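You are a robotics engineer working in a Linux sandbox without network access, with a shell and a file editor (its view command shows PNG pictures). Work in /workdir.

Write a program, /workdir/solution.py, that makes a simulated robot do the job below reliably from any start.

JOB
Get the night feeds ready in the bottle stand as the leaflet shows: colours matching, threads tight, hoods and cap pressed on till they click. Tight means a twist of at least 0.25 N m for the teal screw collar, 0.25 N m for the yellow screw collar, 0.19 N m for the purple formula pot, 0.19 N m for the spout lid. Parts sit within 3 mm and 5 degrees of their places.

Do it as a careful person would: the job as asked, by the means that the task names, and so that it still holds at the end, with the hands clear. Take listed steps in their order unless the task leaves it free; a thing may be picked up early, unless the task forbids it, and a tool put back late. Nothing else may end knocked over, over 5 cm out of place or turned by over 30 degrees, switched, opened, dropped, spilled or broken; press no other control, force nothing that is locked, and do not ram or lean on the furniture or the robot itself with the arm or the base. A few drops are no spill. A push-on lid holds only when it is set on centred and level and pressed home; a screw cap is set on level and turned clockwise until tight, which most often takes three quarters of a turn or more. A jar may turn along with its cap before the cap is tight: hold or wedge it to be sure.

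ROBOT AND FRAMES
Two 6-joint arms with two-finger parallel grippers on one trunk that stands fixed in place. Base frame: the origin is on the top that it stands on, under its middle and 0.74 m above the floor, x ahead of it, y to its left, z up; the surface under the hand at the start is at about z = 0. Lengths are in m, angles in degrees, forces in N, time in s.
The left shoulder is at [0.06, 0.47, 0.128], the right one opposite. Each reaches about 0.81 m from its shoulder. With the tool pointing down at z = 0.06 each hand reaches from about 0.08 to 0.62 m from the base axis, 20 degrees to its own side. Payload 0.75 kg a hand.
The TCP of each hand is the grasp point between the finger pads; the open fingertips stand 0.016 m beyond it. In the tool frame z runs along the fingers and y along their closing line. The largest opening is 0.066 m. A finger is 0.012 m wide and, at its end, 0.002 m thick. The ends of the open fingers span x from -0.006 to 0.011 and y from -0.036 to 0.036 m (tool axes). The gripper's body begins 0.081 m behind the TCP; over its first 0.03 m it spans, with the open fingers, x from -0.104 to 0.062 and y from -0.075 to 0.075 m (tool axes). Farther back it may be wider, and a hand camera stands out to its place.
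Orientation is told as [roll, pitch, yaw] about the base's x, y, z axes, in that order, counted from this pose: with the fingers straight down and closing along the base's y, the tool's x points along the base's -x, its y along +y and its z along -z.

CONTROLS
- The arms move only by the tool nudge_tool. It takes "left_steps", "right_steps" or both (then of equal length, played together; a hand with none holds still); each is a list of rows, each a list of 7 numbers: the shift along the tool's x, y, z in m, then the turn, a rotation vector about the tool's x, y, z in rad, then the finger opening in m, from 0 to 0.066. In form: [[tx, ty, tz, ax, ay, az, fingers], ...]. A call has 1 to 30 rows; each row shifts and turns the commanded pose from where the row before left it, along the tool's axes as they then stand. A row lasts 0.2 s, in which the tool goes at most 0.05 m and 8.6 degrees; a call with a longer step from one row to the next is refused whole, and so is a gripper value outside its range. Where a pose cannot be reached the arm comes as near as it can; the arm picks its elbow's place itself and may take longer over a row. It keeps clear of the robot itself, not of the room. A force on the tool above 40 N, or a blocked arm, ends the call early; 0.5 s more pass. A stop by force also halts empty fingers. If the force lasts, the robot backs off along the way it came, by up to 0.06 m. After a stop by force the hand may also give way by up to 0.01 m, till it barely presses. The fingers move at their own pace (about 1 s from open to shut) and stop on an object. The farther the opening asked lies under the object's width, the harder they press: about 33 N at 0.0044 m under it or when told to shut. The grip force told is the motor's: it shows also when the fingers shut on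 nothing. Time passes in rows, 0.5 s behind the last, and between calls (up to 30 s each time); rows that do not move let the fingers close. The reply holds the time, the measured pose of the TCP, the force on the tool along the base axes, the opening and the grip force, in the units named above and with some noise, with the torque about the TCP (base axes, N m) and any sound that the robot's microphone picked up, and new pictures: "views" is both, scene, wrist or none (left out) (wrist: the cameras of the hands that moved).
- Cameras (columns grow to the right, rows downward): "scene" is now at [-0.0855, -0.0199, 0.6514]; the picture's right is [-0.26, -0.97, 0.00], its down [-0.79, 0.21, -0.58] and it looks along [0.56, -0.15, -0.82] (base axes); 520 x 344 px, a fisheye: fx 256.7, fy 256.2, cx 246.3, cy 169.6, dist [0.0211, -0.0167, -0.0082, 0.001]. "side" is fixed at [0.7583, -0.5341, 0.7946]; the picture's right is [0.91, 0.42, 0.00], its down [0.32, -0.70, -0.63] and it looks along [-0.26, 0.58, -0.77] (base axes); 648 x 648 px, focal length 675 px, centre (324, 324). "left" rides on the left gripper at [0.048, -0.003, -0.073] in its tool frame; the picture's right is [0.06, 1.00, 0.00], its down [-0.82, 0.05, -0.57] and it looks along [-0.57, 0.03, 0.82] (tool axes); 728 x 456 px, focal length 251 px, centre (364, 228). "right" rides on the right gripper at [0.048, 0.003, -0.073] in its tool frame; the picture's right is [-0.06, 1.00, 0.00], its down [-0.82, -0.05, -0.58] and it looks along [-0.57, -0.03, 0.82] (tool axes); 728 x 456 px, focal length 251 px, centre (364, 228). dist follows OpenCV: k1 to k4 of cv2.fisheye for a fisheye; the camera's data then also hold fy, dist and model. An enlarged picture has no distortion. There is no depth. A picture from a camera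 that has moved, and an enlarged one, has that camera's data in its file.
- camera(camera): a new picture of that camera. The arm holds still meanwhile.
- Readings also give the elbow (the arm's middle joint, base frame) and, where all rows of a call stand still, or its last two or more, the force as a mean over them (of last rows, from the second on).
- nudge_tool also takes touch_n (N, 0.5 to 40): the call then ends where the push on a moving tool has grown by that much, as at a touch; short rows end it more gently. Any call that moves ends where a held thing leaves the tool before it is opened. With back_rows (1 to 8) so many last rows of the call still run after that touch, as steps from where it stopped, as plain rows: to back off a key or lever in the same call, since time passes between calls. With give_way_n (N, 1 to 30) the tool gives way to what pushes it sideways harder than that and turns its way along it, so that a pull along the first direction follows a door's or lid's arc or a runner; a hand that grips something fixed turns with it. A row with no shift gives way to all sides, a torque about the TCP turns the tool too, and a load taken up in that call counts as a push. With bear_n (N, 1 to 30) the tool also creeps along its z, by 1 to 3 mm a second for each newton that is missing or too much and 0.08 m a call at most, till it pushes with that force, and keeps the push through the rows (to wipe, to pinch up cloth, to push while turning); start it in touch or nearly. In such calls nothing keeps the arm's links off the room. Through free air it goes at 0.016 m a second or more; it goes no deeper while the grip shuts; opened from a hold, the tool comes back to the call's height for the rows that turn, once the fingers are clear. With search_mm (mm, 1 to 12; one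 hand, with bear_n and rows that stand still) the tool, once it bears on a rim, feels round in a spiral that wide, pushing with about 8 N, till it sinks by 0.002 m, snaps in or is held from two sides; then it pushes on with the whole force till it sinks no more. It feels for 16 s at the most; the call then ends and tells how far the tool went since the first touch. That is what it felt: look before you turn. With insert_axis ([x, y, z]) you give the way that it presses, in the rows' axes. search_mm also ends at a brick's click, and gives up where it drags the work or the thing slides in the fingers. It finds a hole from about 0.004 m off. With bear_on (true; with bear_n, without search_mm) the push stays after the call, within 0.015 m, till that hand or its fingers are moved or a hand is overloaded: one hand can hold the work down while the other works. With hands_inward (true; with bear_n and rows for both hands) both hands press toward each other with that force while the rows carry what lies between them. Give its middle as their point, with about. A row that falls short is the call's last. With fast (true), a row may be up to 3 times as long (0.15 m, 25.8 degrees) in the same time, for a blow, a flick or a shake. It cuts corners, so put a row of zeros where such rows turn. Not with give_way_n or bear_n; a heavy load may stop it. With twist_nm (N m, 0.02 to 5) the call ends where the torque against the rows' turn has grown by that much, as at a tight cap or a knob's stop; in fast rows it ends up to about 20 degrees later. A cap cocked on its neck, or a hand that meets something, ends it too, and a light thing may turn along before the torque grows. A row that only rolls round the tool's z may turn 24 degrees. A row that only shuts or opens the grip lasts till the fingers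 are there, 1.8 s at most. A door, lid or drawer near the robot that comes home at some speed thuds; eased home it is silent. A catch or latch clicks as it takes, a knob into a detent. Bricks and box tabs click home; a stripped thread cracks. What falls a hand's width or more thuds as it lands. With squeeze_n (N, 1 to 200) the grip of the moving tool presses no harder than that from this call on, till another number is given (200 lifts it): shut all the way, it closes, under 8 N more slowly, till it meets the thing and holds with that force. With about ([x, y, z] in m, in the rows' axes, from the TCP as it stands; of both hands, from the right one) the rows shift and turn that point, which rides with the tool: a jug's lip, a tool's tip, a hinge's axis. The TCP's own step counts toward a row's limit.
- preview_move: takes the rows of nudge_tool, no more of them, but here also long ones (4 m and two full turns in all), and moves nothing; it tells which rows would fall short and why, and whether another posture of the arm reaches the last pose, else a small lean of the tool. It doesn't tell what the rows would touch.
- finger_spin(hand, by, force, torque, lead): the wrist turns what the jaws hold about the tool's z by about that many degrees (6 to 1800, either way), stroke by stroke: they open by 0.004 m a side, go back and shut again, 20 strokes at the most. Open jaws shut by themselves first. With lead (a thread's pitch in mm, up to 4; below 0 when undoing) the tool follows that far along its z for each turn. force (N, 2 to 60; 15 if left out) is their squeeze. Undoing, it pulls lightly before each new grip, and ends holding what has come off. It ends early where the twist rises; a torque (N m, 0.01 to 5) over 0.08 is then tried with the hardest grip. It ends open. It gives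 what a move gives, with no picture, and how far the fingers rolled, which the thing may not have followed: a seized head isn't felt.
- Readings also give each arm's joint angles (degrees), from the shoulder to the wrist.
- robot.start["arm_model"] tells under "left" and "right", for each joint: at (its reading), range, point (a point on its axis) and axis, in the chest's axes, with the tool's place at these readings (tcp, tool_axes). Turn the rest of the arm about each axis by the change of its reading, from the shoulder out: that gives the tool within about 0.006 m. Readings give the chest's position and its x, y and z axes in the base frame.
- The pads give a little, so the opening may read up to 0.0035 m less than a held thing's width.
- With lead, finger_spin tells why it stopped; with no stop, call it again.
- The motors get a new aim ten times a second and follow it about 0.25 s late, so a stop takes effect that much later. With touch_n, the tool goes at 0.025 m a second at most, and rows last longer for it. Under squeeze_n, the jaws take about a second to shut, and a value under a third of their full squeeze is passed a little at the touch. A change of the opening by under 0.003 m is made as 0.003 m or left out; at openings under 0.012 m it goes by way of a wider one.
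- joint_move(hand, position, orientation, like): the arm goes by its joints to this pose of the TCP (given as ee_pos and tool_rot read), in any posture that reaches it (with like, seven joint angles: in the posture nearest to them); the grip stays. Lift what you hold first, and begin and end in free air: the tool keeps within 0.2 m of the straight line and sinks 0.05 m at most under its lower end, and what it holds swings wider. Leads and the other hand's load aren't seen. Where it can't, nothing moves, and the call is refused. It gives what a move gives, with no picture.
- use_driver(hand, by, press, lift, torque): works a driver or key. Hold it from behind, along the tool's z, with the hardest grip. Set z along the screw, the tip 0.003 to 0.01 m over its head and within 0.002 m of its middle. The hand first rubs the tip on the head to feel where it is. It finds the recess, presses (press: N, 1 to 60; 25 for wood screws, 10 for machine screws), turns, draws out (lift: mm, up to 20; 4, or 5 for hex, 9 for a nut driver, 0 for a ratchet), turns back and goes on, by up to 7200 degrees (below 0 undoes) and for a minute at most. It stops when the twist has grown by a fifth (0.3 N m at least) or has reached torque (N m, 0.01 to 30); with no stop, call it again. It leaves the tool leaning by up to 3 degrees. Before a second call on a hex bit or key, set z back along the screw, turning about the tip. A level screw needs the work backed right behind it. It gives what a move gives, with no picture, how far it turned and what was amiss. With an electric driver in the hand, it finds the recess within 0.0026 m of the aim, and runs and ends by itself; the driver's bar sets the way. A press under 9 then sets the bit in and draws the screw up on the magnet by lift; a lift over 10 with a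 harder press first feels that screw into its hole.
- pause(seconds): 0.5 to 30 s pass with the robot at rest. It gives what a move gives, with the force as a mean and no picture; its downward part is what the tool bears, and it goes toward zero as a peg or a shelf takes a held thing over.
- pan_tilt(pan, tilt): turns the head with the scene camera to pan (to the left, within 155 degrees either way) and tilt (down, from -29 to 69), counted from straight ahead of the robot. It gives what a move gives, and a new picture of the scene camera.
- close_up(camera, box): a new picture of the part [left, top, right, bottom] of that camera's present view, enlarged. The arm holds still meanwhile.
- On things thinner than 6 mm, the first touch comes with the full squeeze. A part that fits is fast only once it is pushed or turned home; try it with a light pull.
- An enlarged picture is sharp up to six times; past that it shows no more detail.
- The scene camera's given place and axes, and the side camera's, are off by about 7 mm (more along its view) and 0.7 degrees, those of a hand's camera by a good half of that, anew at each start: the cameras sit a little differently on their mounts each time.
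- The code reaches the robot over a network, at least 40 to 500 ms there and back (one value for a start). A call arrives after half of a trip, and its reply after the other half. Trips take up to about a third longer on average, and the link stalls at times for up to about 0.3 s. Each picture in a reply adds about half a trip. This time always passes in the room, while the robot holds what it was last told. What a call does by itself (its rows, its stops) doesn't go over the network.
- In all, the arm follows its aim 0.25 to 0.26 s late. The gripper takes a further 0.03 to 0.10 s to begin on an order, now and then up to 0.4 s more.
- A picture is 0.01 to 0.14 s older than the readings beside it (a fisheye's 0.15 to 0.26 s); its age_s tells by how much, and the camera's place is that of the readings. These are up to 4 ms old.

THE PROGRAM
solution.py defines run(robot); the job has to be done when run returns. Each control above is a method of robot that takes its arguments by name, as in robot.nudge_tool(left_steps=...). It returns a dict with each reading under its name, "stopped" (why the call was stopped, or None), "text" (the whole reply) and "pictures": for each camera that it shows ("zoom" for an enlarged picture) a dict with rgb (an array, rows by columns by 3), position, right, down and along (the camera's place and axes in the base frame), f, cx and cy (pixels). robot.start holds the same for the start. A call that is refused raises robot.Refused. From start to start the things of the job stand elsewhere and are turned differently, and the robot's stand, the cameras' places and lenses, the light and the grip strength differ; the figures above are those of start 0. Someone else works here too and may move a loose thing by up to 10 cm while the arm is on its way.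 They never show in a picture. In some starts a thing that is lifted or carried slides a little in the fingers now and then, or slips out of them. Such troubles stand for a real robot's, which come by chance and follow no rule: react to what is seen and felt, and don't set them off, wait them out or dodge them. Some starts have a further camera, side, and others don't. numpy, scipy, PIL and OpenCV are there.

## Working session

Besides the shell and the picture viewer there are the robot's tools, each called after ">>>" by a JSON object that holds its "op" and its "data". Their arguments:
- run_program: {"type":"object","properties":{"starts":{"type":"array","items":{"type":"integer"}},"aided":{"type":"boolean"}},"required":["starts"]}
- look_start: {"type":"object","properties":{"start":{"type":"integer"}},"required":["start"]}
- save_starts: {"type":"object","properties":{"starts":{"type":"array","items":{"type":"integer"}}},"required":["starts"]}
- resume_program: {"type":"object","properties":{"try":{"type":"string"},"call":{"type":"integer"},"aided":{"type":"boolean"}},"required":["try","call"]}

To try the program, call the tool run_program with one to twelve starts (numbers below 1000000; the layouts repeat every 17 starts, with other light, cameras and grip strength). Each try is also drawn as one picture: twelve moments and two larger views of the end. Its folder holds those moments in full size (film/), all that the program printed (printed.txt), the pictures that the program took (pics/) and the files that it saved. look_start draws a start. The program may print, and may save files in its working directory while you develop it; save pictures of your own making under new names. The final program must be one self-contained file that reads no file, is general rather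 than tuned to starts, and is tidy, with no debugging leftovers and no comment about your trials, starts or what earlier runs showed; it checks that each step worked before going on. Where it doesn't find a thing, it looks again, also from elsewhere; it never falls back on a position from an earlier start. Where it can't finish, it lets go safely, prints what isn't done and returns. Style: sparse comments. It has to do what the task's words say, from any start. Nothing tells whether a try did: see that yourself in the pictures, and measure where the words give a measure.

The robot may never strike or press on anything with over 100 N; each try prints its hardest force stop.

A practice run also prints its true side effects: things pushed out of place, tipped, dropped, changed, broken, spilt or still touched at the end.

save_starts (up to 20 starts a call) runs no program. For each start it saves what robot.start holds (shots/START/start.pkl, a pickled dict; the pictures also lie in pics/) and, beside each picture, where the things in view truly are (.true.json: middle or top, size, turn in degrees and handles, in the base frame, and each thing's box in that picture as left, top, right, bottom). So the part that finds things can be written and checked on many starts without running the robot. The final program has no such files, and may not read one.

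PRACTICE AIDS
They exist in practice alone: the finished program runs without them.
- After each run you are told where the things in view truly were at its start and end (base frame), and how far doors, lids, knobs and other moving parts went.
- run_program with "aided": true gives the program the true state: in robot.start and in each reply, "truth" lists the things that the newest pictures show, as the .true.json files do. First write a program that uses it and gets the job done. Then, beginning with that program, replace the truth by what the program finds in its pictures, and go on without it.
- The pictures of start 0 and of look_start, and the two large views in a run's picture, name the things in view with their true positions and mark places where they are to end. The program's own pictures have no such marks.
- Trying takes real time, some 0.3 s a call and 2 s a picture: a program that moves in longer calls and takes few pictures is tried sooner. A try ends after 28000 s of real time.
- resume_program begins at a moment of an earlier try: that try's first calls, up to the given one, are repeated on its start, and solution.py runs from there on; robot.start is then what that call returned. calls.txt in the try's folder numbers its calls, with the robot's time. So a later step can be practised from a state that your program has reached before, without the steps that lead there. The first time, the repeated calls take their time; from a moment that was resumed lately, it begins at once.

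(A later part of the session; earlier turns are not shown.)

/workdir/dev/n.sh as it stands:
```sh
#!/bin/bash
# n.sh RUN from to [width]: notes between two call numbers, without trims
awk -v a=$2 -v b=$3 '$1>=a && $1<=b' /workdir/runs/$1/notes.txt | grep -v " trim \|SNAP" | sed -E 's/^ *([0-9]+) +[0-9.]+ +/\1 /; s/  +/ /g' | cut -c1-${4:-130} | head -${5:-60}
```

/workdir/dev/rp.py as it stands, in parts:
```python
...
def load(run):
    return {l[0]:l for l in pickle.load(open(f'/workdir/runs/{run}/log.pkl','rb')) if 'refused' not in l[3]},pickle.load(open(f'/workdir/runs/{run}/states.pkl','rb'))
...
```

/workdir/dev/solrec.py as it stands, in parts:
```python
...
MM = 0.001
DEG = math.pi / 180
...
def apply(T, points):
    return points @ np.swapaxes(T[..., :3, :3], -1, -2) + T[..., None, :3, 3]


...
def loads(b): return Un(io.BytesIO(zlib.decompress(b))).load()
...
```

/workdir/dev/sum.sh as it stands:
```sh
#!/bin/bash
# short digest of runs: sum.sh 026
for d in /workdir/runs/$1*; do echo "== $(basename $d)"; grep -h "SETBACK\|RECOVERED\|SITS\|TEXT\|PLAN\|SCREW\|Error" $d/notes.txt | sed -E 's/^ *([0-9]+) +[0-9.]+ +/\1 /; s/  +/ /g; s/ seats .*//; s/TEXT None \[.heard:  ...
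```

>>> {"op": "run_program", "data": {"starts": [58,59,62,63,64,67]}}

```text
start 58: the program ran to its end; ended at 1890 s after 1040 calls; force stops 0; side effects: none; picture: runs/032_start58/film.png
truly, at the start (base frame, m): bottle stand middle [0.508, 0.05, 0.018], turned 90.0 degrees; teal feeding bottle middle [0.41, -0.308, 0.054], turned 79.0 degrees; vent tube middle [0.583, -0.204, 0.017], turned -112.0 degrees; silicone teat middle [0.501, -0.244, 0.024], turned -11.0 degrees; yellow feeding bottle middle [0.424, -0.23, 0.054], turned 119.0 degrees; vent tube middle [0.59, -0.122, 0.016], turned -31.0 degrees; silicone teat middle [0.468, -0.137, 0.024], turned 158.0 degrees; pink formula pot middle [0.525, -0.33, 0.025], turned 79.0 degrees; teal screw collar middle [0.606, 0.25, 0.014], turned 0.0 degrees; teal bottle hood middle [0.45, 0.25, 0.031], turned 0.0 degrees; yellow screw collar middle [0.606, 0.33, 0.014], turned 0.0 degrees; yellow bottle hood middle [0.45, 0.33, 0.031], turned 0.0 degrees; purple formula pot middle [0.458, 0.41, 0.029], turned 90.0 degrees; spout lid middle [0.567, 0.41, 0.023], turned 90.0 degrees; spout cap middle [0.528, 0.29, 0.012], turned 0.0 degrees; night feed leaflet middle [0.189, 0.006, 0.133], turned 100.0 degrees
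truly, at the end (base frame, m): bottle stand middle [0.508, 0.05, 0.018], turned 90.0 degrees; teal feeding bottle middle [0.507, -0.035, 0.062], turned 99.0 degrees; vent tube middle [0.507, -0.035, 0.084], turned 110.0 degrees; silicone teat middle [0.502, -0.244, 0.024], turned -11.0 degrees; yellow feeding bottle middle [0.507, 0.135, 0.062], turned 107.0 degrees; vent tube middle [0.507, 0.135, 0.085], turned 152.0 degrees; silicone teat middle [0.508, -0.035, 0.134], turned 159.0 degrees; pink formula pot middle [0.508, 0.05, 0.033], turned -152.0 degrees; teal screw collar middle [0.507, -0.035, 0.109], turned -36.0 degrees; teal bottle hood middle [0.507, -0.035, 0.138], turned -71.0 degrees; yellow screw collar middle [0.606, 0.33, 0.014], turned 0.0 degrees; yellow bottle hood middle [0.45, 0.33, 0.031], turned 0.0 degrees; purple formula pot middle [0.508, 0.05, 0.071], turned 70.0 degrees; spout lid middle [0.508, 0.05, 0.107], turned 40.0 degrees; spout cap middle [0.508, 0.05, 0.124], turned -21.0 degrees; green toddler t-shirt middle [0.501, -0.52, 0.022], its own corners (two of the hem, then the upper outer ends) [[0.455, -0.464, 0.016], [0.487, -0.467, 0.001], [0.472, -0.523, 0.001], [0.604, -0.466, 0.001]], the middle of its top edge [0.516, -0.554, 0.004], 23% lying open
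The pink base pot does not go down; looking again.
The cream teat cannot be gripped where it lies; looking again.
The cream teat cannot be gripped where it lies; looking again.
The cream teat cannot be gripped where it lies; looking again.
The cream teat cannot be gripped where it lies; looking again.
The left arm stopped in row 6 (left hand): the held thing left the tool; looking again.
Not done: teat for the yellow bottle, collar for the yellow bottle, hood for the yellow bottle.

start 59: the program ran to its end; ended at 2247 s after 1294 calls; force stops 1, the hardest at 52 N; side effects: none; picture: runs/032_start59/film.png
truly, at the start (base frame, m): bottle stand middle [0.516, 0.048, 0.018], turned 89.0 degrees; teal feeding bottle middle [0.45, -0.31, 0.054], turned 90.0 degrees; vent tube middle [0.566, -0.237, 0.017], turned 176.0 degrees; silicone teat middle [0.505, -0.212, 0.024], turned -73.0 degrees; yellow feeding bottle middle [0.369, -0.198, 0.05], turned -16.0 degrees; vent tube middle [0.617, -0.086, 0.015], turned 11.0 degrees; silicone teat middle [0.487, -0.143, 0.024], turned 171.0 degrees; pink formula pot middle [0.567, -0.31, 0.025], turned 90.0 degrees; teal screw collar middle [0.606, 0.25, 0.014], turned 0.0 degrees; teal bottle hood middle [0.45, 0.25, 0.031], turned 0.0 degrees; yellow screw collar middle [0.606, 0.33, 0.014], turned 0.0 degrees; yellow bottle hood middle [0.45, 0.33, 0.031], turned 0.0 degrees; purple formula pot middle [0.458, 0.41, 0.029], turned 90.0 degrees; spout lid middle [0.567, 0.41, 0.023], turned 90.0 degrees; spout cap middle [0.528, 0.29, 0.012], turned 0.0 degrees; green toddler t-shirt middle [0.501, -0.52, 0.022], its own corners (two of the hem, then the upper outer ends) [[0.455, -0.464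, 0.016], [0.487, -0.467, 0.001], [0.472, -0.523, 0.001], [0.604, -0.466, 0.001]], the middle of its top edge [0.516, -0.554, 0.004], 23% lying open
truly, at the end (base frame, m): bottle stand middle [0.524, 0.049, 0.018], turned 92.0 degrees; teal feeding bottle middle [0.528, -0.036, 0.062], turned -177.0 degrees; vent tube middle [0.521, 0.134, 0.084], turned -100.0 degrees; silicone teat middle [0.505, -0.212, 0.024], turned -73.0 degrees; yellow feeding bottle middle [0.52, 0.134, 0.062], turned -47.0 degrees; vent tube middle [0.618, -0.086, 0.016], turned 10.0 degrees; silicone teat middle [0.52, 0.134, 0.134], turned -146.0 degrees; pink formula pot middle [0.524, 0.05, 0.033], turned 115.0 degrees; teal screw collar middle [0.606, 0.25, 0.014], turned 0.0 degrees; teal bottle hood middle [0.45, 0.25, 0.031], turned 0.0 degrees; yellow screw collar middle [0.52, 0.134, 0.109], turned -27.0 degrees; yellow bottle hood middle [0.52, 0.134, 0.138], turned 44.0 degrees; purple formula pot middle [0.524, 0.05, 0.071], turned 27.0 degrees; spout lid middle [0.524, 0.05, 0.107], turned 13.0 degrees; spout cap middle [0.524, 0.05, 0.124], turned 64.0 degrees; green toddler t-shirt middle [0.501, -0.52, 0.022], its own corners (two of the hem, then the upper outer ends) [[0.455, -0.464, 0.016], [0.487, -0.467, 0.001], [0.472, -0.523, 0.001], [0.604, -0.466, 0.001]], the middle of its top edge [0.516, -0.554, 0.004], 23% lying open
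The blue vent does not go down; looking again.
The teal bottle is not where it was; looking again.
The blue vent does not go down; looking again.
While starting afresh, the right arm stopped in row 4 (right hand): the force on the tool passed its limit at 52 N (the readings are from after the stop).
While starting afresh, the right arm does not reach.
While starting afresh, the right arm does not reach.
While starting afresh, the right arm does not reach.
While starting afresh, the right arm does not reach.
The blue vent is not where it was; looking again.
The teal bottle is not where it was; looking again.
Not done: vent for the teal bottle, teat for the teal bottle, collar for the teal bottle, hood for the teal bottle.

start 62: the program ran to its end; ended at 1931 s after 1198 calls; force stops 0; side effects: none; picture: runs/032_start62/film.png
truly, at the start (base frame, m): bottle stand middle [0.508, 0.05, 0.018], turned 90.0 degrees; teal feeding bottle middle [0.45, -0.31, 0.054], turned 90.0 degrees; vent tube middle [0.599, -0.246, 0.017], turned 96.0 degrees; silicone teat middle [0.528, -0.23, 0.024], turned 0.0 degrees; yellow feeding bottle middle [0.446, -0.17, 0.054], turned -82.0 degrees; vent tube middle [0.616, -0.084, 0.018], turned -149.0 degrees; silicone teat middle [0.528, -0.15, 0.024], turned 0.0 degrees; pink formula pot middle [0.567, -0.31, 0.025], turned 90.0 degrees; teal screw collar middle [0.606, 0.25, 0.014], turned 0.0 degrees; teal bottle hood middle [0.45, 0.25, 0.031], turned 0.0 degrees; yellow screw collar middle [0.606, 0.33, 0.014], turned 0.0 degrees; yellow bottle hood middle [0.45, 0.33, 0.031], turned 0.0 degrees; purple formula pot middle [0.458, 0.41, 0.029], turned 90.0 degrees; spout lid middle [0.567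, 0.41, 0.023], turned 90.0 degrees; spout cap middle [0.528, 0.29, 0.012], turned 0.0 degrees; night feed leaflet middle [0.169, 0.072, 0.133], turned 88.0 degrees
truly, at the end (base frame, m): bottle stand middle [0.508, 0.05, 0.018], turned 90.0 degrees; teal feeding bottle middle [0.508, -0.035, 0.062], turned 114.0 degrees; vent tube middle [0.508, -0.035, 0.084], turned -142.0 degrees; silicone teat middle [0.508, 0.135, 0.134], turned 88.0 degrees; yellow feeding bottle middle [0.508, 0.135, 0.062], turned -96.0 degrees; vent tube middle [0.508, 0.135, 0.084], turned 64.0 degrees; silicone teat middle [0.508, -0.035, 0.134], turned 10.0 degrees; pink formula pot middle [0.508, 0.05, 0.033], turned -172.0 degrees; teal screw collar middle [0.508, -0.035, 0.109], turned -56.0 degrees; teal bottle hood middle [0.508, -0.035, 0.138], turned -73.0 degrees; yellow screw collar middle [0.508, 0.135, 0.109], turned -28.0 degrees; yellow bottle hood middle [0.508, 0.135, 0.138], turned -55.0 degrees; purple formula pot middle [0.508, 0.05, 0.071], turned 97.0 degrees; spout lid middle [0.508, 0.05, 0.107], turned 101.0 degrees; spout cap middle [0.508, 0.05, 0.124], turned 36.0 degrees; green toddler t-shirt middle [0.501, -0.52, 0.022], its own corners (two of the hem, then the upper outer ends) [[0.455, -0.464, 0.016], [0.487, -0.467, 0.001], [0.472, -0.523, 0.001], [0.604, -0.466, 0.001]], the middle of its top edge [0.516, -0.554, 0.004], 23% lying open
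The night feeds are ready.

start 63: the program ran to its end; ended at 1857 s after 1190 calls; force stops 0; side effects: none; picture: runs/032_start63/film.png
truly, at the start (base frame, m): bottle stand middle [0.508, 0.05, 0.018], turned 90.0 degrees; teal feeding bottle middle [0.427, -0.321, 0.054], turned 93.0 degrees; vent tube middle [0.523, -0.152, 0.018], turned -103.0 degrees; silicone teat middle [0.501, -0.238, 0.024], turned 3.0 degrees; yellow feeding bottle middle [0.409, -0.07, 0.05], turned -146.0 degrees; vent tube middle [0.597, -0.238, 0.017], turned -25.0 degrees; silicone teat middle [0.617, -0.055, 0.02], turned -50.0 degrees; pink formula pot middle [0.544, -0.316, 0.025], turned 93.0 degrees; teal screw collar middle [0.584, 0.256, 0.014], turned 1.0 degrees; teal bottle hood middle [0.428, 0.254, 0.031], turned 1.0 degrees; yellow screw collar middle [0.583, 0.336, 0.014], turned 1.0 degrees; yellow bottle hood middle [0.427, 0.334, 0.031], turned 1.0 degrees; purple formula pot middle [0.434, 0.414, 0.029], turned 91.0 degrees; spout lid middle [0.543, 0.415, 0.023], turned 91.0 degrees; spout cap middle [0.505, 0.295, 0.012], turned 1.0 degrees; night feed leaflet middle [0.174, 0.093, 0.133], turned 85.0 degrees
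truly, at the end (base frame, m): bottle stand middle [0.508, 0.05, 0.018], turned 90.0 degrees; teal feeding bottle middle [0.508, -0.036, 0.062], turned 112.0 degrees; vent tube middle [0.508, -0.036, 0.084], turned 170.0 degrees; silicone teat middle [0.507, -0.036, 0.134], turned 9.0 degrees; yellow feeding bottle middle [0.509, 0.136, 0.062], turned -125.0 degrees; vent tube middle [0.509, 0.135, 0.084], turned 177.0 degrees; silicone teat middle [0.508, 0.135, 0.134], turned -16.0 degrees; pink formula pot middle [0.507, 0.05, 0.033], turned -174.0 degrees; teal screw collar middle [0.508, -0.036, 0.109], turned -58.0 degrees; teal bottle hood middle [0.508, -0.036, 0.138], turned -72.0 degrees; yellow screw collar middle [0.509, 0.136, 0.109], turned -28.0 degrees; yellow bottle hood middle [0.509, 0.136, 0.138], turned -56.0 degrees; purple formula pot middle [0.507, 0.05, 0.071], turned 93.0 degrees; spout lid middle [0.507, 0.05, 0.107], turned 96.0 degrees; spout cap middle [0.507, 0.05, 0.124], turned -51.0 degrees; green toddler t-shirt middle [0.501, -0.52, 0.022], its own corners (two of the hem, then the upper outer ends) [[0.455, -0.464, 0.016], [0.487, -0.467, 0.001], [0.472, -0.523, 0.001], [0.604, -0.466, 0.001]], the middle of its top edge [0.516, -0.554, 0.004], 23% lying open
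The night feeds are ready.

start 64: the program ran to its end; ended at 1975 s after 1248 calls; force stops 0; side effects: none; picture: runs/032_start64/film.png
truly, at the start (base frame, m): bottle stand middle [0.511, 0.052, 0.018], turned 87.0 degrees; teal feeding bottle middle [0.453, -0.341, 0.054], turned 90.0 degrees; vent tube middle [0.462, -0.168, 0.017], turned 64.0 degrees; silicone teat middle [0.531, -0.261, 0.024], turned 0.0 degrees; yellow feeding bottle middle [0.444, -0.265, 0.054], turned -21.0 degrees; vent tube middle [0.609, -0.091, 0.014], turned -159.0 degrees; silicone teat middle [0.531, -0.181, 0.024], turned 0.0 degrees; pink formula pot middle [0.57, -0.341, 0.025], turned 90.0 degrees; teal screw collar middle [0.602, 0.254, 0.014], turned 0.0 degrees; teal bottle hood middle [0.446, 0.253, 0.031], turned 0.0 degrees; yellow screw collar middle [0.602, 0.334, 0.014], turned 0.0 degrees; yellow bottle hood middle [0.446, 0.333, 0.031], turned 0.0 degrees; purple formula pot middle [0.453, 0.413, 0.029], turned 90.0 degrees; spout lid middle [0.562, 0.413, 0.023], turned 90.0 degrees; spout cap middle [0.524, 0.293, 0.012], turned 0.0 degrees; night feed leaflet middle [0.172, -0.04, 0.133], turned 86.0 degrees
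truly, at the end (base frame, m): bottle stand middle [0.511, 0.052, 0.018], turned 87.0 degrees; teal feeding bottle middle [0.505, -0.033, 0.062], turned 114.0 degrees; vent tube middle [0.505, -0.033, 0.084], turned 129.0 degrees; silicone teat middle [0.505, -0.033, 0.134], turned 18.0 degrees; yellow feeding bottle middle [0.517, 0.137, 0.062], turned 84.0 degrees; vent tube middle [0.517, 0.137, 0.084], turned 113.0 degrees; silicone teat middle [0.516, 0.137, 0.134], turned 57.0 degrees; pink formula pot middle [0.511, 0.053, 0.033], turned 171.0 degrees; teal screw collar middle [0.505, -0.033, 0.109], turned -57.0 degrees; teal bottle hood middle [0.505, -0.033, 0.138], turned -70.0 degrees; yellow screw collar middle [0.517, 0.137, 0.109], turned -28.0 degrees; yellow bottle hood middle [0.517, 0.137, 0.138], turned -52.0 degrees; purple formula pot middle [0.511, 0.053, 0.071], turned 68.0 degrees; spout lid middle [0.511, 0.053, 0.107], turned 83.0 degrees; spout cap middle [0.511, 0.053, 0.124], turned -55.0 degrees; green toddler t-shirt middle [0.501, -0.52, 0.022], its own corners (two of the hem, then the upper outer ends) [[0.455, -0.464, 0.016], [0.487, -0.467, 0.001], [0.472, -0.523, 0.001], [0.604, -0.466, 0.001]], the middle of its top edge [0.516, -0.554, 0.004], 23% lying open
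The white lid does not sit on the purple top pot; looking again.
The night feeds are ready.

start 67: the program ran to its end; ended at 2313 s after 1249 calls; force stops 0; side effects: none; picture: runs/032_start67/film.png
truly, at the start (base frame, m): bottle stand middle [0.509, 0.102, 0.018], turned 87.0 degrees; teal feeding bottle middle [0.45, -0.26, 0.054], turned 90.0 degrees; vent tube middle [0.464, -0.089, 0.018], turned -91.0 degrees; silicone teat middle [0.528, -0.18, 0.024], turned 0.0 degrees; yellow feeding bottle middle [0.37, -0.174, 0.05], turned 98.0 degrees; vent tube middle [0.603, -0.038, 0.018], turned 134.0 degrees; silicone teat middle [0.528, -0.1, 0.024], turned 0.0 degrees; pink formula pot middle [0.567, -0.26, 0.025], turned 90.0 degrees; teal screw collar middle [0.593, 0.314, 0.014], turned 4.0 degrees; teal bottle hood middle [0.438, 0.303, 0.031], turned 4.0 degrees; yellow screw collar middle [0.588, 0.394, 0.014], turned 4.0 degrees; yellow bottle hood middle [0.432, 0.383, 0.031], turned 4.0 degrees; purple formula pot middle [0.435, 0.463, 0.029], turned 94.0 degrees; spout lid middle [0.544, 0.471, 0.023], turned 94.0 degrees; spout cap middle [0.513, 0.348, 0.012], turned 4.0 degrees; bottle drying tray middle [0.51, 0.388, 0.006], turned 94.0 degrees
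truly, at the end (base frame, m): bottle stand middle [0.509, 0.103, 0.018], turned 87.0 degrees; teal feeding bottle middle [0.505, 0.018, 0.062], turned 107.0 degrees; vent tube middle [0.505, 0.017, 0.084], turned 86.0 degrees; silicone teat middle [0.515, 0.188, 0.134], turned 72.0 degrees; yellow feeding bottle middle [0.515, 0.188, 0.062], turned 139.0 degrees; vent tube middle [0.515, 0.188, 0.084], turned 69.0 degrees; silicone teat middle [0.505, 0.018, 0.134], turned 3.0 degrees; pink formula pot middle [0.51, 0.103, 0.033], turned 178.0 degrees; teal screw collar middle [0.505, 0.018, 0.109], turned -28.0 degrees; teal bottle hood middle [0.505, 0.018, 0.138], turned -72.0 degrees; yellow screw collar middle [0.515, 0.188, 0.109], turned -22.0 degrees; yellow bottle hood middle [0.515, 0.188, 0.138], turned -59.0 degrees; purple formula pot middle [0.51, 0.103, 0.071], turned 88.0 degrees; spout lid middle [0.51, 0.103, 0.107], turned 90.0 degrees; spout cap middle [0.51, 0.103, 0.124], turned -51.0 degrees; green toddler t-shirt middle [0.501, -0.47, 0.022], its own corners (two of the hem, then the upper outer ends) [[0.455, -0.414, 0.016], [0.487, -0.417, 0.001], [0.472, -0.473, 0.001], [0.604, -0.416, 0.001]], the middle of its top edge [0.516, -0.504, 0.004], 23% lying open
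The night feeds are ready.
```

```bash
cd /workdir/dev; ./sum.sh 032_start58 | cut -c1-1900; ./sum.sh 032_start59 | cut -c1-1800
```

```text
== 032_start58
26 RECOVERED astray []|26:bottle r30 w40 24|=[0.3 0.1 0.2] 0|52:bottle r60 w40 19|=[-0.5 -0.8 0.1] 0.1|81:vent r50 w23 flip 9|81:vent r70 w23 18|81:vent r35 w23 22|81:vent r55 w8 stop 8|81:vent r35 w23 22|=[-0.7 -0.0 31.1] 0.4|108:vent r55 w8 stop 7|133:vent r70 w23 18|=[-0.8 0.4 31.5] 0.5|159:teat r25 w31 22|159:teat l0 w31 -inf|159:teat l0 w31 -inf|159:teat r30 w31 stop 14|159:teat r25 w31 22|=[-1.0 0.3 70.3] 0.6|182:teat l0 w31 -inf|182:base pot r25 w54 23|255 SETBACK ('yellow', 'teat') the pink base pot does not go down|275 RECOVERED astray []|275:teat l0 w31 -inf|275 SETBACK ('yellow', 'teat') the cream teat cannot be gripped where it lies|278 RECOVERED astray []|278:teat l0 w31 -inf|278 SETBACK ('yellow', 'teat') the cream teat cannot be gripped where it lies|281 RECOVERED astray []|281:teat l0 w31 -inf|281 SETBACK ('yellow', 'teat') the cream teat cannot be gripped where it lies|284 RECOVERED astray []|284:teat l0 w31 -inf|284 SETBACK ('yellow', 'teat') the cream teat cannot be gripped where it lies|287 RECOVERED astray []|287:bottle r30 w54 23|308:collar l30 w55 19|=[-0.4 0.2 93.4] 0.5|SCREW 35.0 [r60, 80), l45, 300)] 76|491:bottle r35 w55 24|=[-0.3 0.1 -0.1] 0|523:hood l40 w56 21|=[0.5 -1.1 11.3] 0.7|560 <snap>|563:base pot l15 w54 flip 16|575 TEXT stopped in row 6 (left hand): the held thing left the tool; the commanded pose is now the measured one ['stopped in row 6 (left hand): the he|575 SETBACK ('pink', 'start') the left arm stopped in row 6 (left hand): the held thing left the tool|582 RECOVERED astray []|582:base pot l15 w54 flip 17|=[-0.3 0.3 0.2] 0.2|605:base pot l15 w54 flip 16|629:top pot l25 w54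 22|=[-0.8 -1.3 37.5] 0.4|SCREW 31.0 [l60, 196), r35, 60)] 88|788:lid l25 w21 24|=[0.5 0.3 46.4] 0.5|SCREW 37.0 [l60, 180), r40, 52)] 104|965:base pot l35 w21 25|=[-0.1 0.4 0.2] 0.1|995:cap l20 w28 21|=[0.0 -0.2 28.9] 0.4|1031 <snap>|1040 RECOVERED astray [
== 032_start59
26 RECOVERED astray []|26:bottle r30 w40 24|=[-0.1 0.6 0.0] 0.1|51:bottle r60 w40 17|=[-0.2 -0.9 0.1] 0.1|75:vent r75 w23 18|75:vent r70 w23 8|75:vent r70 w23 9|75:vent r70 w23 16|75:vent r75 w23 18|131 SETBACK ('teal', 'vent') the blue vent does not go down|178 RECOVERED astray ['teal bottle']|178:vent r55 w23 22|178:vent r75 w23 5|178:vent r80 w23 7|178:vent r75 w23 19|178:vent r55 w23 22|191 SETBACK ('teal', 'vent') the teal bottle is not where it was|237 RECOVERED astray ['teal bottle']|237:vent r60 w23 21|237:vent r80 w23 stop 2|237:vent r70 w23 6|237:vent r70 w23 17|237:vent r70 w23 25|313 SETBACK ('teal', 'vent') the blue vent does not go down|320 TEXT stopped in row 4 (right hand): the force on the tool passed its limit at 52 N (the readings are from after the stop); the commanded pose is n|323 TEXT None ['right hand out of reach, approached as far as the arm can: row 19 (row 19: joint 5 at its end (1 is at the shoulder); short by 0.005 m|325 TEXT stopped in row 2 (right hand): the force on the tool changed by as much as was asked; the commanded pose now lies on the row's line, as far a|326 RECOVERED astray ['teal bottle']|326:vent r45 w23 27|326:vent r75 w23 7|326:vent r70 w23 6|326:vent r75 w23 25|326:vent r40 w23 25|329 SETBACK ('teal', 'vent') the blue vent is not where it was|362 RECOVERED astray ['teal bottle']|362:vent r45 w23 25|362:vent r75 w23 stop 9|362:vent r70 w23 9|362:vent r70 w23 26|362:vent r75 w23 25|376 SETBACK ('teal', 'vent') the teal bottle is not where it was|425 RECOVERED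 astray ['teal bottle']|425:vent r75 w23 17|425:vent r75 w23 5|425:vent r75 w23 5|425:vent r65 w23 19|425:vent r75 w23 17|=[-0.8 3.1 32.9] 1.7|469:teat r30 w31 stop 14|469:teat r30 w31 stop 14|469:teat r30 w31 stop 14|496:teat l25 w31 18|=[-0.1 0.1 69.3] 1|523:bottle l30 
```

```bash
cd /workdir/dev; ./n.sh 032_start59 76 102 135 40 | grep -v watch; cat v.py | head -30 | cut -c1-200; python v.py 032_start59 80 83 88 92 2>&1 | tail -1
```

```text
78 look vent s0.80/126 t74.7 [574.0 -242.1 17.0] | bottle s0.73/37 t0.0 [523.0 -40.7 62.2] 
79 glide 30.9 left [0.3 0.3 0.5] f [-2.2 -0.9 1.8]
80 look vent s0.80/148 t74.5 [573.9 -242.1 16.9] | bottle s0.73/41 t0.0 [523.0 -40.7 62.1] 
81 glide 29.4 left [0.1 0.1 0.6] f [1.4 0.9 2.8]
82 look vent s0.77/184 t74.5 [573.8 -242.1 17.0] | bottle s0.70/19 t0.0 [523.1 -40.7 62.0] 
83 grip 0.012 {'squeeze_n': 15} 0.0211 14.5
84 glide 30.0 left [-0.5 1.3 -0.7] f [1.0 0.8 -5.1]
85 look vent s0.82/148 t74.4 [573.0 -243.6 48.1] | bottle UNSEEN s0.00/0 t0.0 [523.1 -40.7 62.0] 
88 look vent s0.70/130 t5.9 [521.9 -38.3 166.4] | bottle UNSEEN s0.00/0 t0.0 [523.1 -40.7 62.0] 
90 glide 70.2 left [-0.1 -1.3 -1.8] f [1.6 0.4 3.0]
91 look vent s0.51/70 t3.2 [523.2 -36.5 96.9] | bottle s0.54/67 t0.0 [523.2 -40.7 62.0] 
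94 glide 13.3 left [0.4 -0.1 -7.6] f [1.7 -0.0 6.8]
95 look vent UNSEEN s0.31/45 t0.8 [523.4 -40.5 89.0] | bottle s0.68/96 t0.0 [522.9 -40.9 61.9] 
96 stroke 0 off [-0.6 0.4 0.2] f [-2.7 -1.8 9.9] -0.02 0.11 0.0208
97 look vent UNSEEN s0.38/46 t1.3 [523.9 -41.0 88.7] | bottle s0.67/94 t0.1 [522.8 -41.1 61.9] 
98 glide 8.0 left [0.7 -0.3 2.5] f [-14.2 -6.8 0.0]
99 look vent s0.59/57 t5.1 [516.5 -33.2 95.2] | bottle s0.60/80 t0.1 [523.0 -41.1 61.8] 
import sys,pickle,solrec as S
from solrec import *
from t1 import overlay
from plot import grid
def load_look(run,n,cache={}):
    if run not in cache: cache[run]=({l[0]:l for l in pickle.load(open(f'/workdir/runs/{run}/log.pkl','rb')) if 'refused' not in l[3]},pickle.load(open(f'/workdir/runs/{run}/est.pkl','rb')))
    log,est=cache[run]; arm=loads(est[n]); r=log[n][3]; d=dict(r['pictures'][arm.hand]); d['rgb']=cv2.imdecode(d['rgb'],1)
    class R: truth=r.get('truth') or []; n=0; t=0
    S.REC=R; return arm,d
def looks(run): return sorted(pickle.load(open(f'/workdir/runs/{run}/est.pkl','rb')))
if __name__=='__main__':
    a=sys.argv[1:]; crop=[x for x in a if ',' in x]; raw='raw' in a; ims=[]
    box=[int(v) for v in crop[0].split(',')] if crop else (200,40,530,330)
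    for x in a:
        if 'start' in x: run=x
        elif x.isdigit():
            arm,d=load_look(run,int(x)); p=arm.shoot(d); arm.world.observe(p); k=660/(box[2]-box[0])
            im=overlay(p,arm.world,k) if not raw else cv2.resize(np.clip(p.image[...,::-1]*1.1,0,255).astype(np.uint8),None,fx=k,fy=k,interpolation=cv2.INTER_CUBIC)
            im=im[int(box[1]*k):int(box[3]*k),int(box[0]*k):int(box[2]*k)].copy(); cv2.putText(im,x,(5,20),0,.7,(255,255,255),2); ims.append(im)
    grid(ims,2,'m.png')
KeyError: 83
```

View /workdir/dev/m.png

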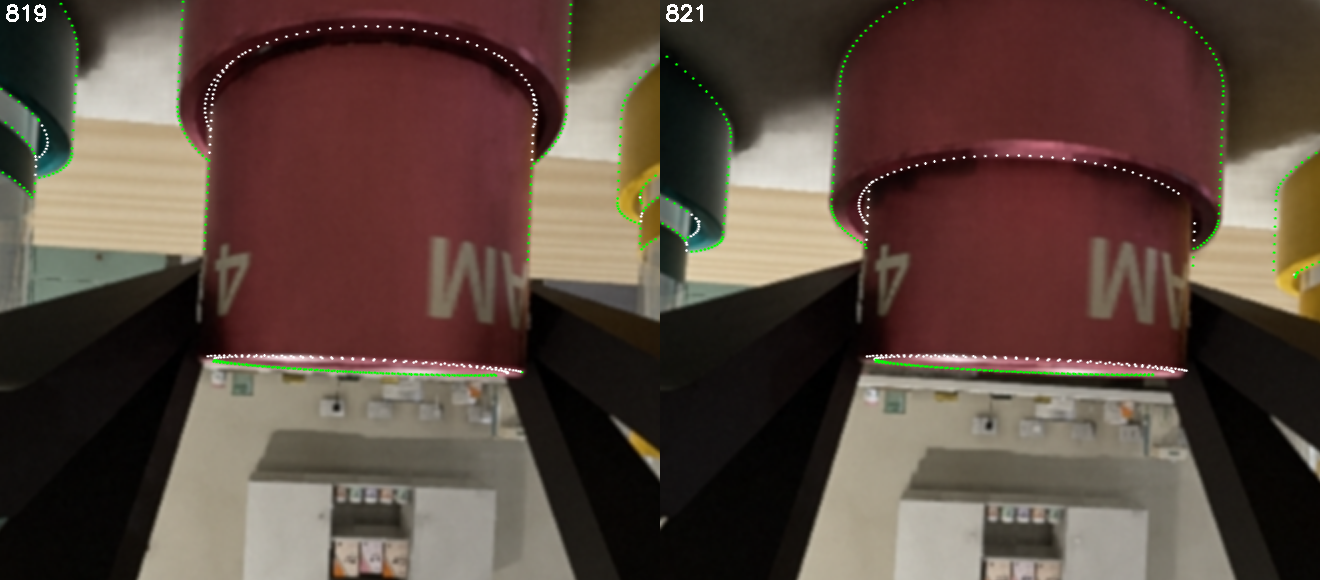

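```bash
cd /workdir/dev; python v.py 032_start59 85 88 91 95 240,20,490,270 2>&1 | tail -1; ./n.sh 032_start59 102 131 135 60 | grep -v watch | head -24
```

```text
103 glide 14.5 left [0.0 -1.7 -10.1] f [8.8 4.5 9.9]
104 look vent s0.67/52 t0.8 [522.7 -38.3 91.0] | bottle s0.62/96 t0.2 [523.5 -40.6 61.8] 
105 stroke 1 off [-1.1 -0.6 0.1] f [5.0 3.6 13.3] 0.0 -0.01 0.0208
106 look vent s0.72/52 t1.5 [522.8 -38.6 90.6] | bottle s0.61/96 t0.2 [523.9 -41.0 61.8] 
107 glide 5.8 left [0.5 0.5 -0.5] f [15.5 8.1 -2.4]
108 look vent s0.59/56 t0.3 [524.0 -41.4 95.0] | bottle s0.63/92 t0.2 [523.8 -41.5 61.7] 
111 glide 14.0 left [0.4 -3.4 -9.6] f [2.4 0.4 7.8]
112 look vent s0.46/26 t2.0 [524.3 -36.7 90.2] | bottle s0.69/98 t0.4 [524.4 -41.0 61.7] 
113 stroke 1 off [-1.7 -0.6 0.7] f [-7.5 -3.1 9.1] 0.0 -0.06 0.0207
114 look vent s0.61/46 t3.3 [525.0 -38.7 90.1] | bottle s0.60/96 t0.4 [524.4 -41.6 61.7] 
115 glide 6.0 left [0.4 0.6 2.1] f [-15.6 -7.3 0.0]
116 look vent s0.52/54 t1.1 [524.3 -42.4 92.4] | bottle s0.63/92 t0.4 [524.5 -42.0 61.7] 
119 glide 15.3 left [-0.2 -1.9 -10.1] f [3.1 2.1 8.7]
120 look vent s0.49/46 t1.7 [526.1 -39.2 91.2] | bottle s0.69/96 t0.6 [524.9 -42.2 61.7] 
121 stroke 1 off [-1.2 -0.2 0.5] f [-11.3 -4.5 10.3] 0.03 -0.07 0.0205
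122 look vent s0.72/52 t1.3 [524.1 -39.9 91.3] | bottle s0.63/96 t0.6 [524.7 -42.6 61.7] 
123 glide 4.4 left [-0.6 -0.0 -3.6] f [-1.4 -0.1 -4.6]
124 look vent s0.61/62 t0.9 [527.4 -41.6 98.5] | bottle s0.50/68 t0.6 [524.6 -42.8 61.7] 
128 glide 12.5 left [-0.5 -2.1 -10.4] f [7.3 4.0 10.7]
129 look vent s0.69/50 t2.4 [524.8 -38.5 91.6] | bottle s0.64/96 t0.7 [525.0 -42.0 61.6] 
130 stroke 1 off [-2.3 -0.3 0.9] f [1.4 0.8 7.0] 0.0 0.13 0.0205
131 look vent s0.54/49 t0.8 [523.9 -40.4 92.0] | bottle s0.62/92 t0.6 [524.8 -42.8 61.6] 
131 SETBACK ('teal', 'vent') the blue vent does not go down
```

View /workdir/dev/m.png

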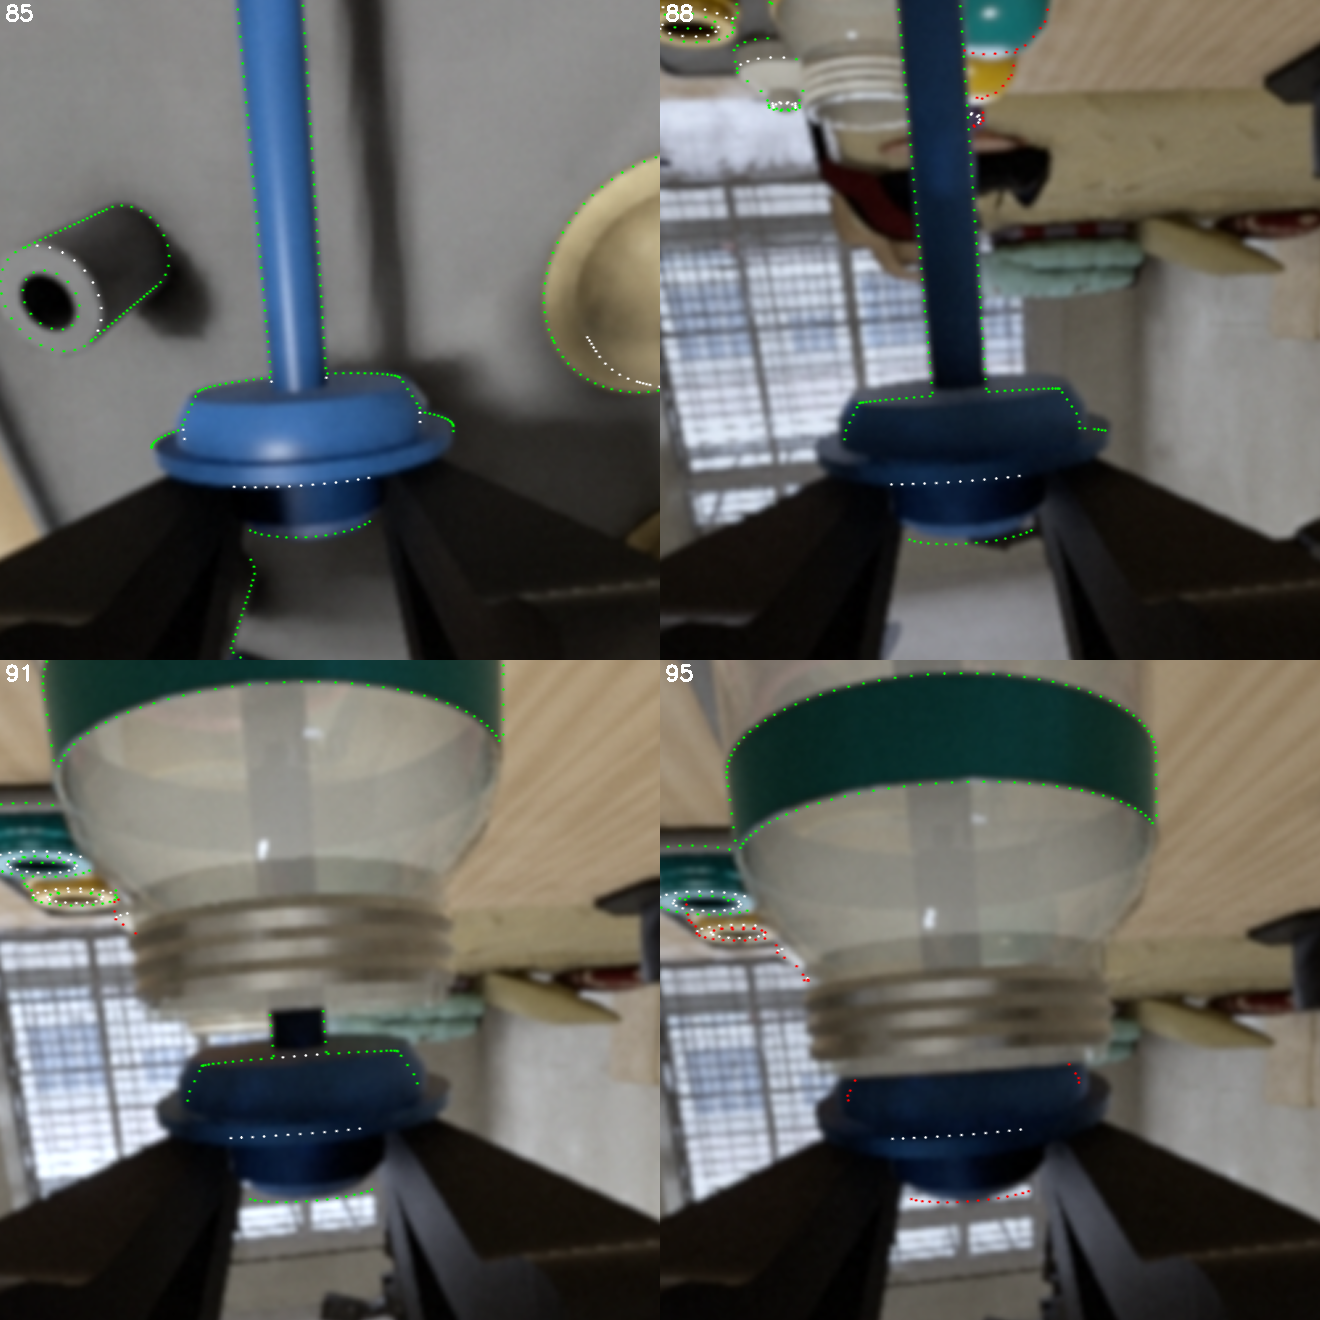

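```bash
cd /workdir/dev; cat > ih.py <<'E'
import sys,pickle,numpy as np
from solrec import *
import solrec as S
class R: truth=[]; n=0; t=0
S.REC=R
est=pickle.load(open(f'/workdir/runs/{sys.argv[1]}/est.pkl','rb'))
for n in sorted(est):
    if not int(sys.argv[2])<=n<=int(sys.argv[3]): continue
    o=S.loads(est[n]); 
    if isinstance(o,tuple): continue
    t=o.held
    if t: 
        T=t.T; sd=np.sqrt(np.diag(o.world.P)[t.at]); print(n,'top in tool',(apply(T,np.array([[0,0,float(sys.argv[4])/1000]]))[0]/MM),'axis',T[:3,2]*100,'sd',sd[:3]/MM,sd[3:5]/DEG)
E
python ih.py 032_start59 85 108 68; ./n.sh 032_start59 132 330 125 300 | grep -v "watch\|glide\|stroke\|PLAN" | awk 'NR%3==0 || /SETBACK|RECOVERED|TEXT|grip/' | head -50
```

```text
85 top in tool [13.6 0.0 7.5] axis [-96.5 -0.1 -26.2] sd [1.6 1.6 0.6] [1.2 1.2]
88 top in tool [14.0 -0.1 7.4] axis [-96.5 0.8 -26.4] sd [1.3 1.1 0.4] [0.9 1.0]
91 top in tool [12.4 -0.1 7.2] axis [-93.4 1.5 -35.7] sd [1.5 1.1 0.4] [1.0 1.0]
95 top in tool [11.5 -0.0 8.5] axis [-91.7 2.1 -39.7] sd [1.3 1.1 0.4] [0.9 0.9]
97 top in tool [11.5 -0.0 8.5] axis [-91.7 2.1 -39.7] sd [10.2 10.1 4.0] [8.1 8.1]
99 top in tool [13.7 -1.5 5.5] axis [-93.3 7.6 -35.3] sd [1.9 1.7 0.6] [1.4 1.2]
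104 top in tool [10.2 3.0 7.8] axis [-90.0 5.2 -43.4] sd [1.5 1.3 0.5] [1.1 1.1]
106 top in tool [9.4 2.9 8.9] axis [-91.4 3.6 -40.4] sd [1.5 1.2 0.4] [1.0 1.1]
108 top in tool [8.9 2.7 9.8] axis [-92.3 2.1 -38.5] sd [1.4 1.1 0.4] [1.0 1.0]
140 look vent s0.72/127 t74.8 [380.6 -201.2 14.9] | bottle UNSEEN s0.00/0 t0.6 [524.7 -42.7 61.6] 
178 RECOVERED astray ['teal bottle'] seats [('teal bottle', 'teal ring'), ('yellow bottle', 'yellow ring')]
183 look vent s0.83/143 t75.5 [368.5 -201.9 15.5] | bottle UNSEEN s0.28/21 t0.6 [525.2 -42.2 61.6] MISSED teal bottle
186 grip 0.012 {'squeeze_n': 15} 0.0215 14.1
188 look vent s0.83/153 t76.6 [367.6 -202.9 45.6] | bottle UNSEEN s0.00/1 t0.6 [525.2 -42.2 61.6] MISSED teal bottle
191 SETBACK ('teal', 'vent') the teal bottle is not where it was
195 look vent s0.80/152 t75.6 [378.4 -202.4 41.3] | bottle UNSEEN s0.19/31 t0.6 [525.2 -42.2 61.6] MISSED teal bottle
202 look vent s0.79/178 t75.7 [380.2 -201.0 14.8] | bottle UNSEEN s0.00/0 t0.6 [525.1 -42.1 61.6] MISSED teal bottle
237 RECOVERED astray ['teal bottle'] seats [('teal bottle', 'teal ring'), ('yellow bottle', 'yellow ring')]
237 bottle UNSEEN s0.33/62 t0.6 [525.0 -42.0 61.6] | vent UNSEEN s0.00/0 t75.2 [380.5 -201.0 14.5] | vent s0.81/23 t72.4 [626
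244 look vent s0.77/181 t74.8 [380.5 -201.0 14.6] | bottle s0.86/15 t16.9 [520.7 -48.4 56.2] 
245 grip 0.012 {'squeeze_n': 15} 0.0215 15.3
250 look vent s0.78/144 t18.4 [519.4 -53.5 160.2] | bottle UNSEEN s0.11/38 t16.8 [520.8 -48.3 56.2] 
264 look vent s0.53/45 t39.0 [525.1 -38.7 88.2] | bottle UNSEEN s0.13/59 t16.8 [520.8 -48.3 56.2] MISSED teal bottle
274 look vent s0.70/55 t21.6 [521.5 -49.0 82.3] | bottle UNSEEN s0.19/74 t16.8 [520.8 -48.3 56.2] MISSED teal ring teal bottl
287 look vent s0.66/63 t18.1 [516.4 -47.7 85.3] | bottle UNSEEN s0.15/49 t16.8 [520.8 -48.4 56.2] MISSED teal ring teal bottl
300 look vent s0.66/64 t17.5 [515.8 -48.2 84.9] | bottle UNSEEN s0.11/50 t16.8 [520.8 -48.4 56.2] MISSED teal ring teal bottl
313 look vent s0.60/69 t17.3 [516.3 -49.3 85.1] | bottle UNSEEN s0.17/40 t16.8 [520.8 -48.4 56.2] MISSED teal bottle
313 SETBACK ('teal', 'vent') the blue vent does not go down
320 TEXT stopped in row 4 (right hand): the force on the tool passed its limit at 52 N (the readings are from after the stop)
323 TEXT None ['right hand out of reach, approached as far as the arm can: row 19 (row 19: joint 5 at its end (1 is at the sh
325 TEXT stopped in row 2 (right hand): the force on the tool changed by as much as was asked; the commanded pose now lies on
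326 RECOVERED astray ['teal bottle'] seats [('teal bottle', 'teal ring'), ('yellow bottle', 'yellow ring')]
329 look vent UNSEEN s0.02/96 t52.6 [374.3 -153.5 52.6] | bottle UNSEEN s0.00/0 t16.8 [520.8 -48.4 56.2] MISSED teal bottle b
329 SETBACK ('teal', 'vent') the blue vent is not where it was
```

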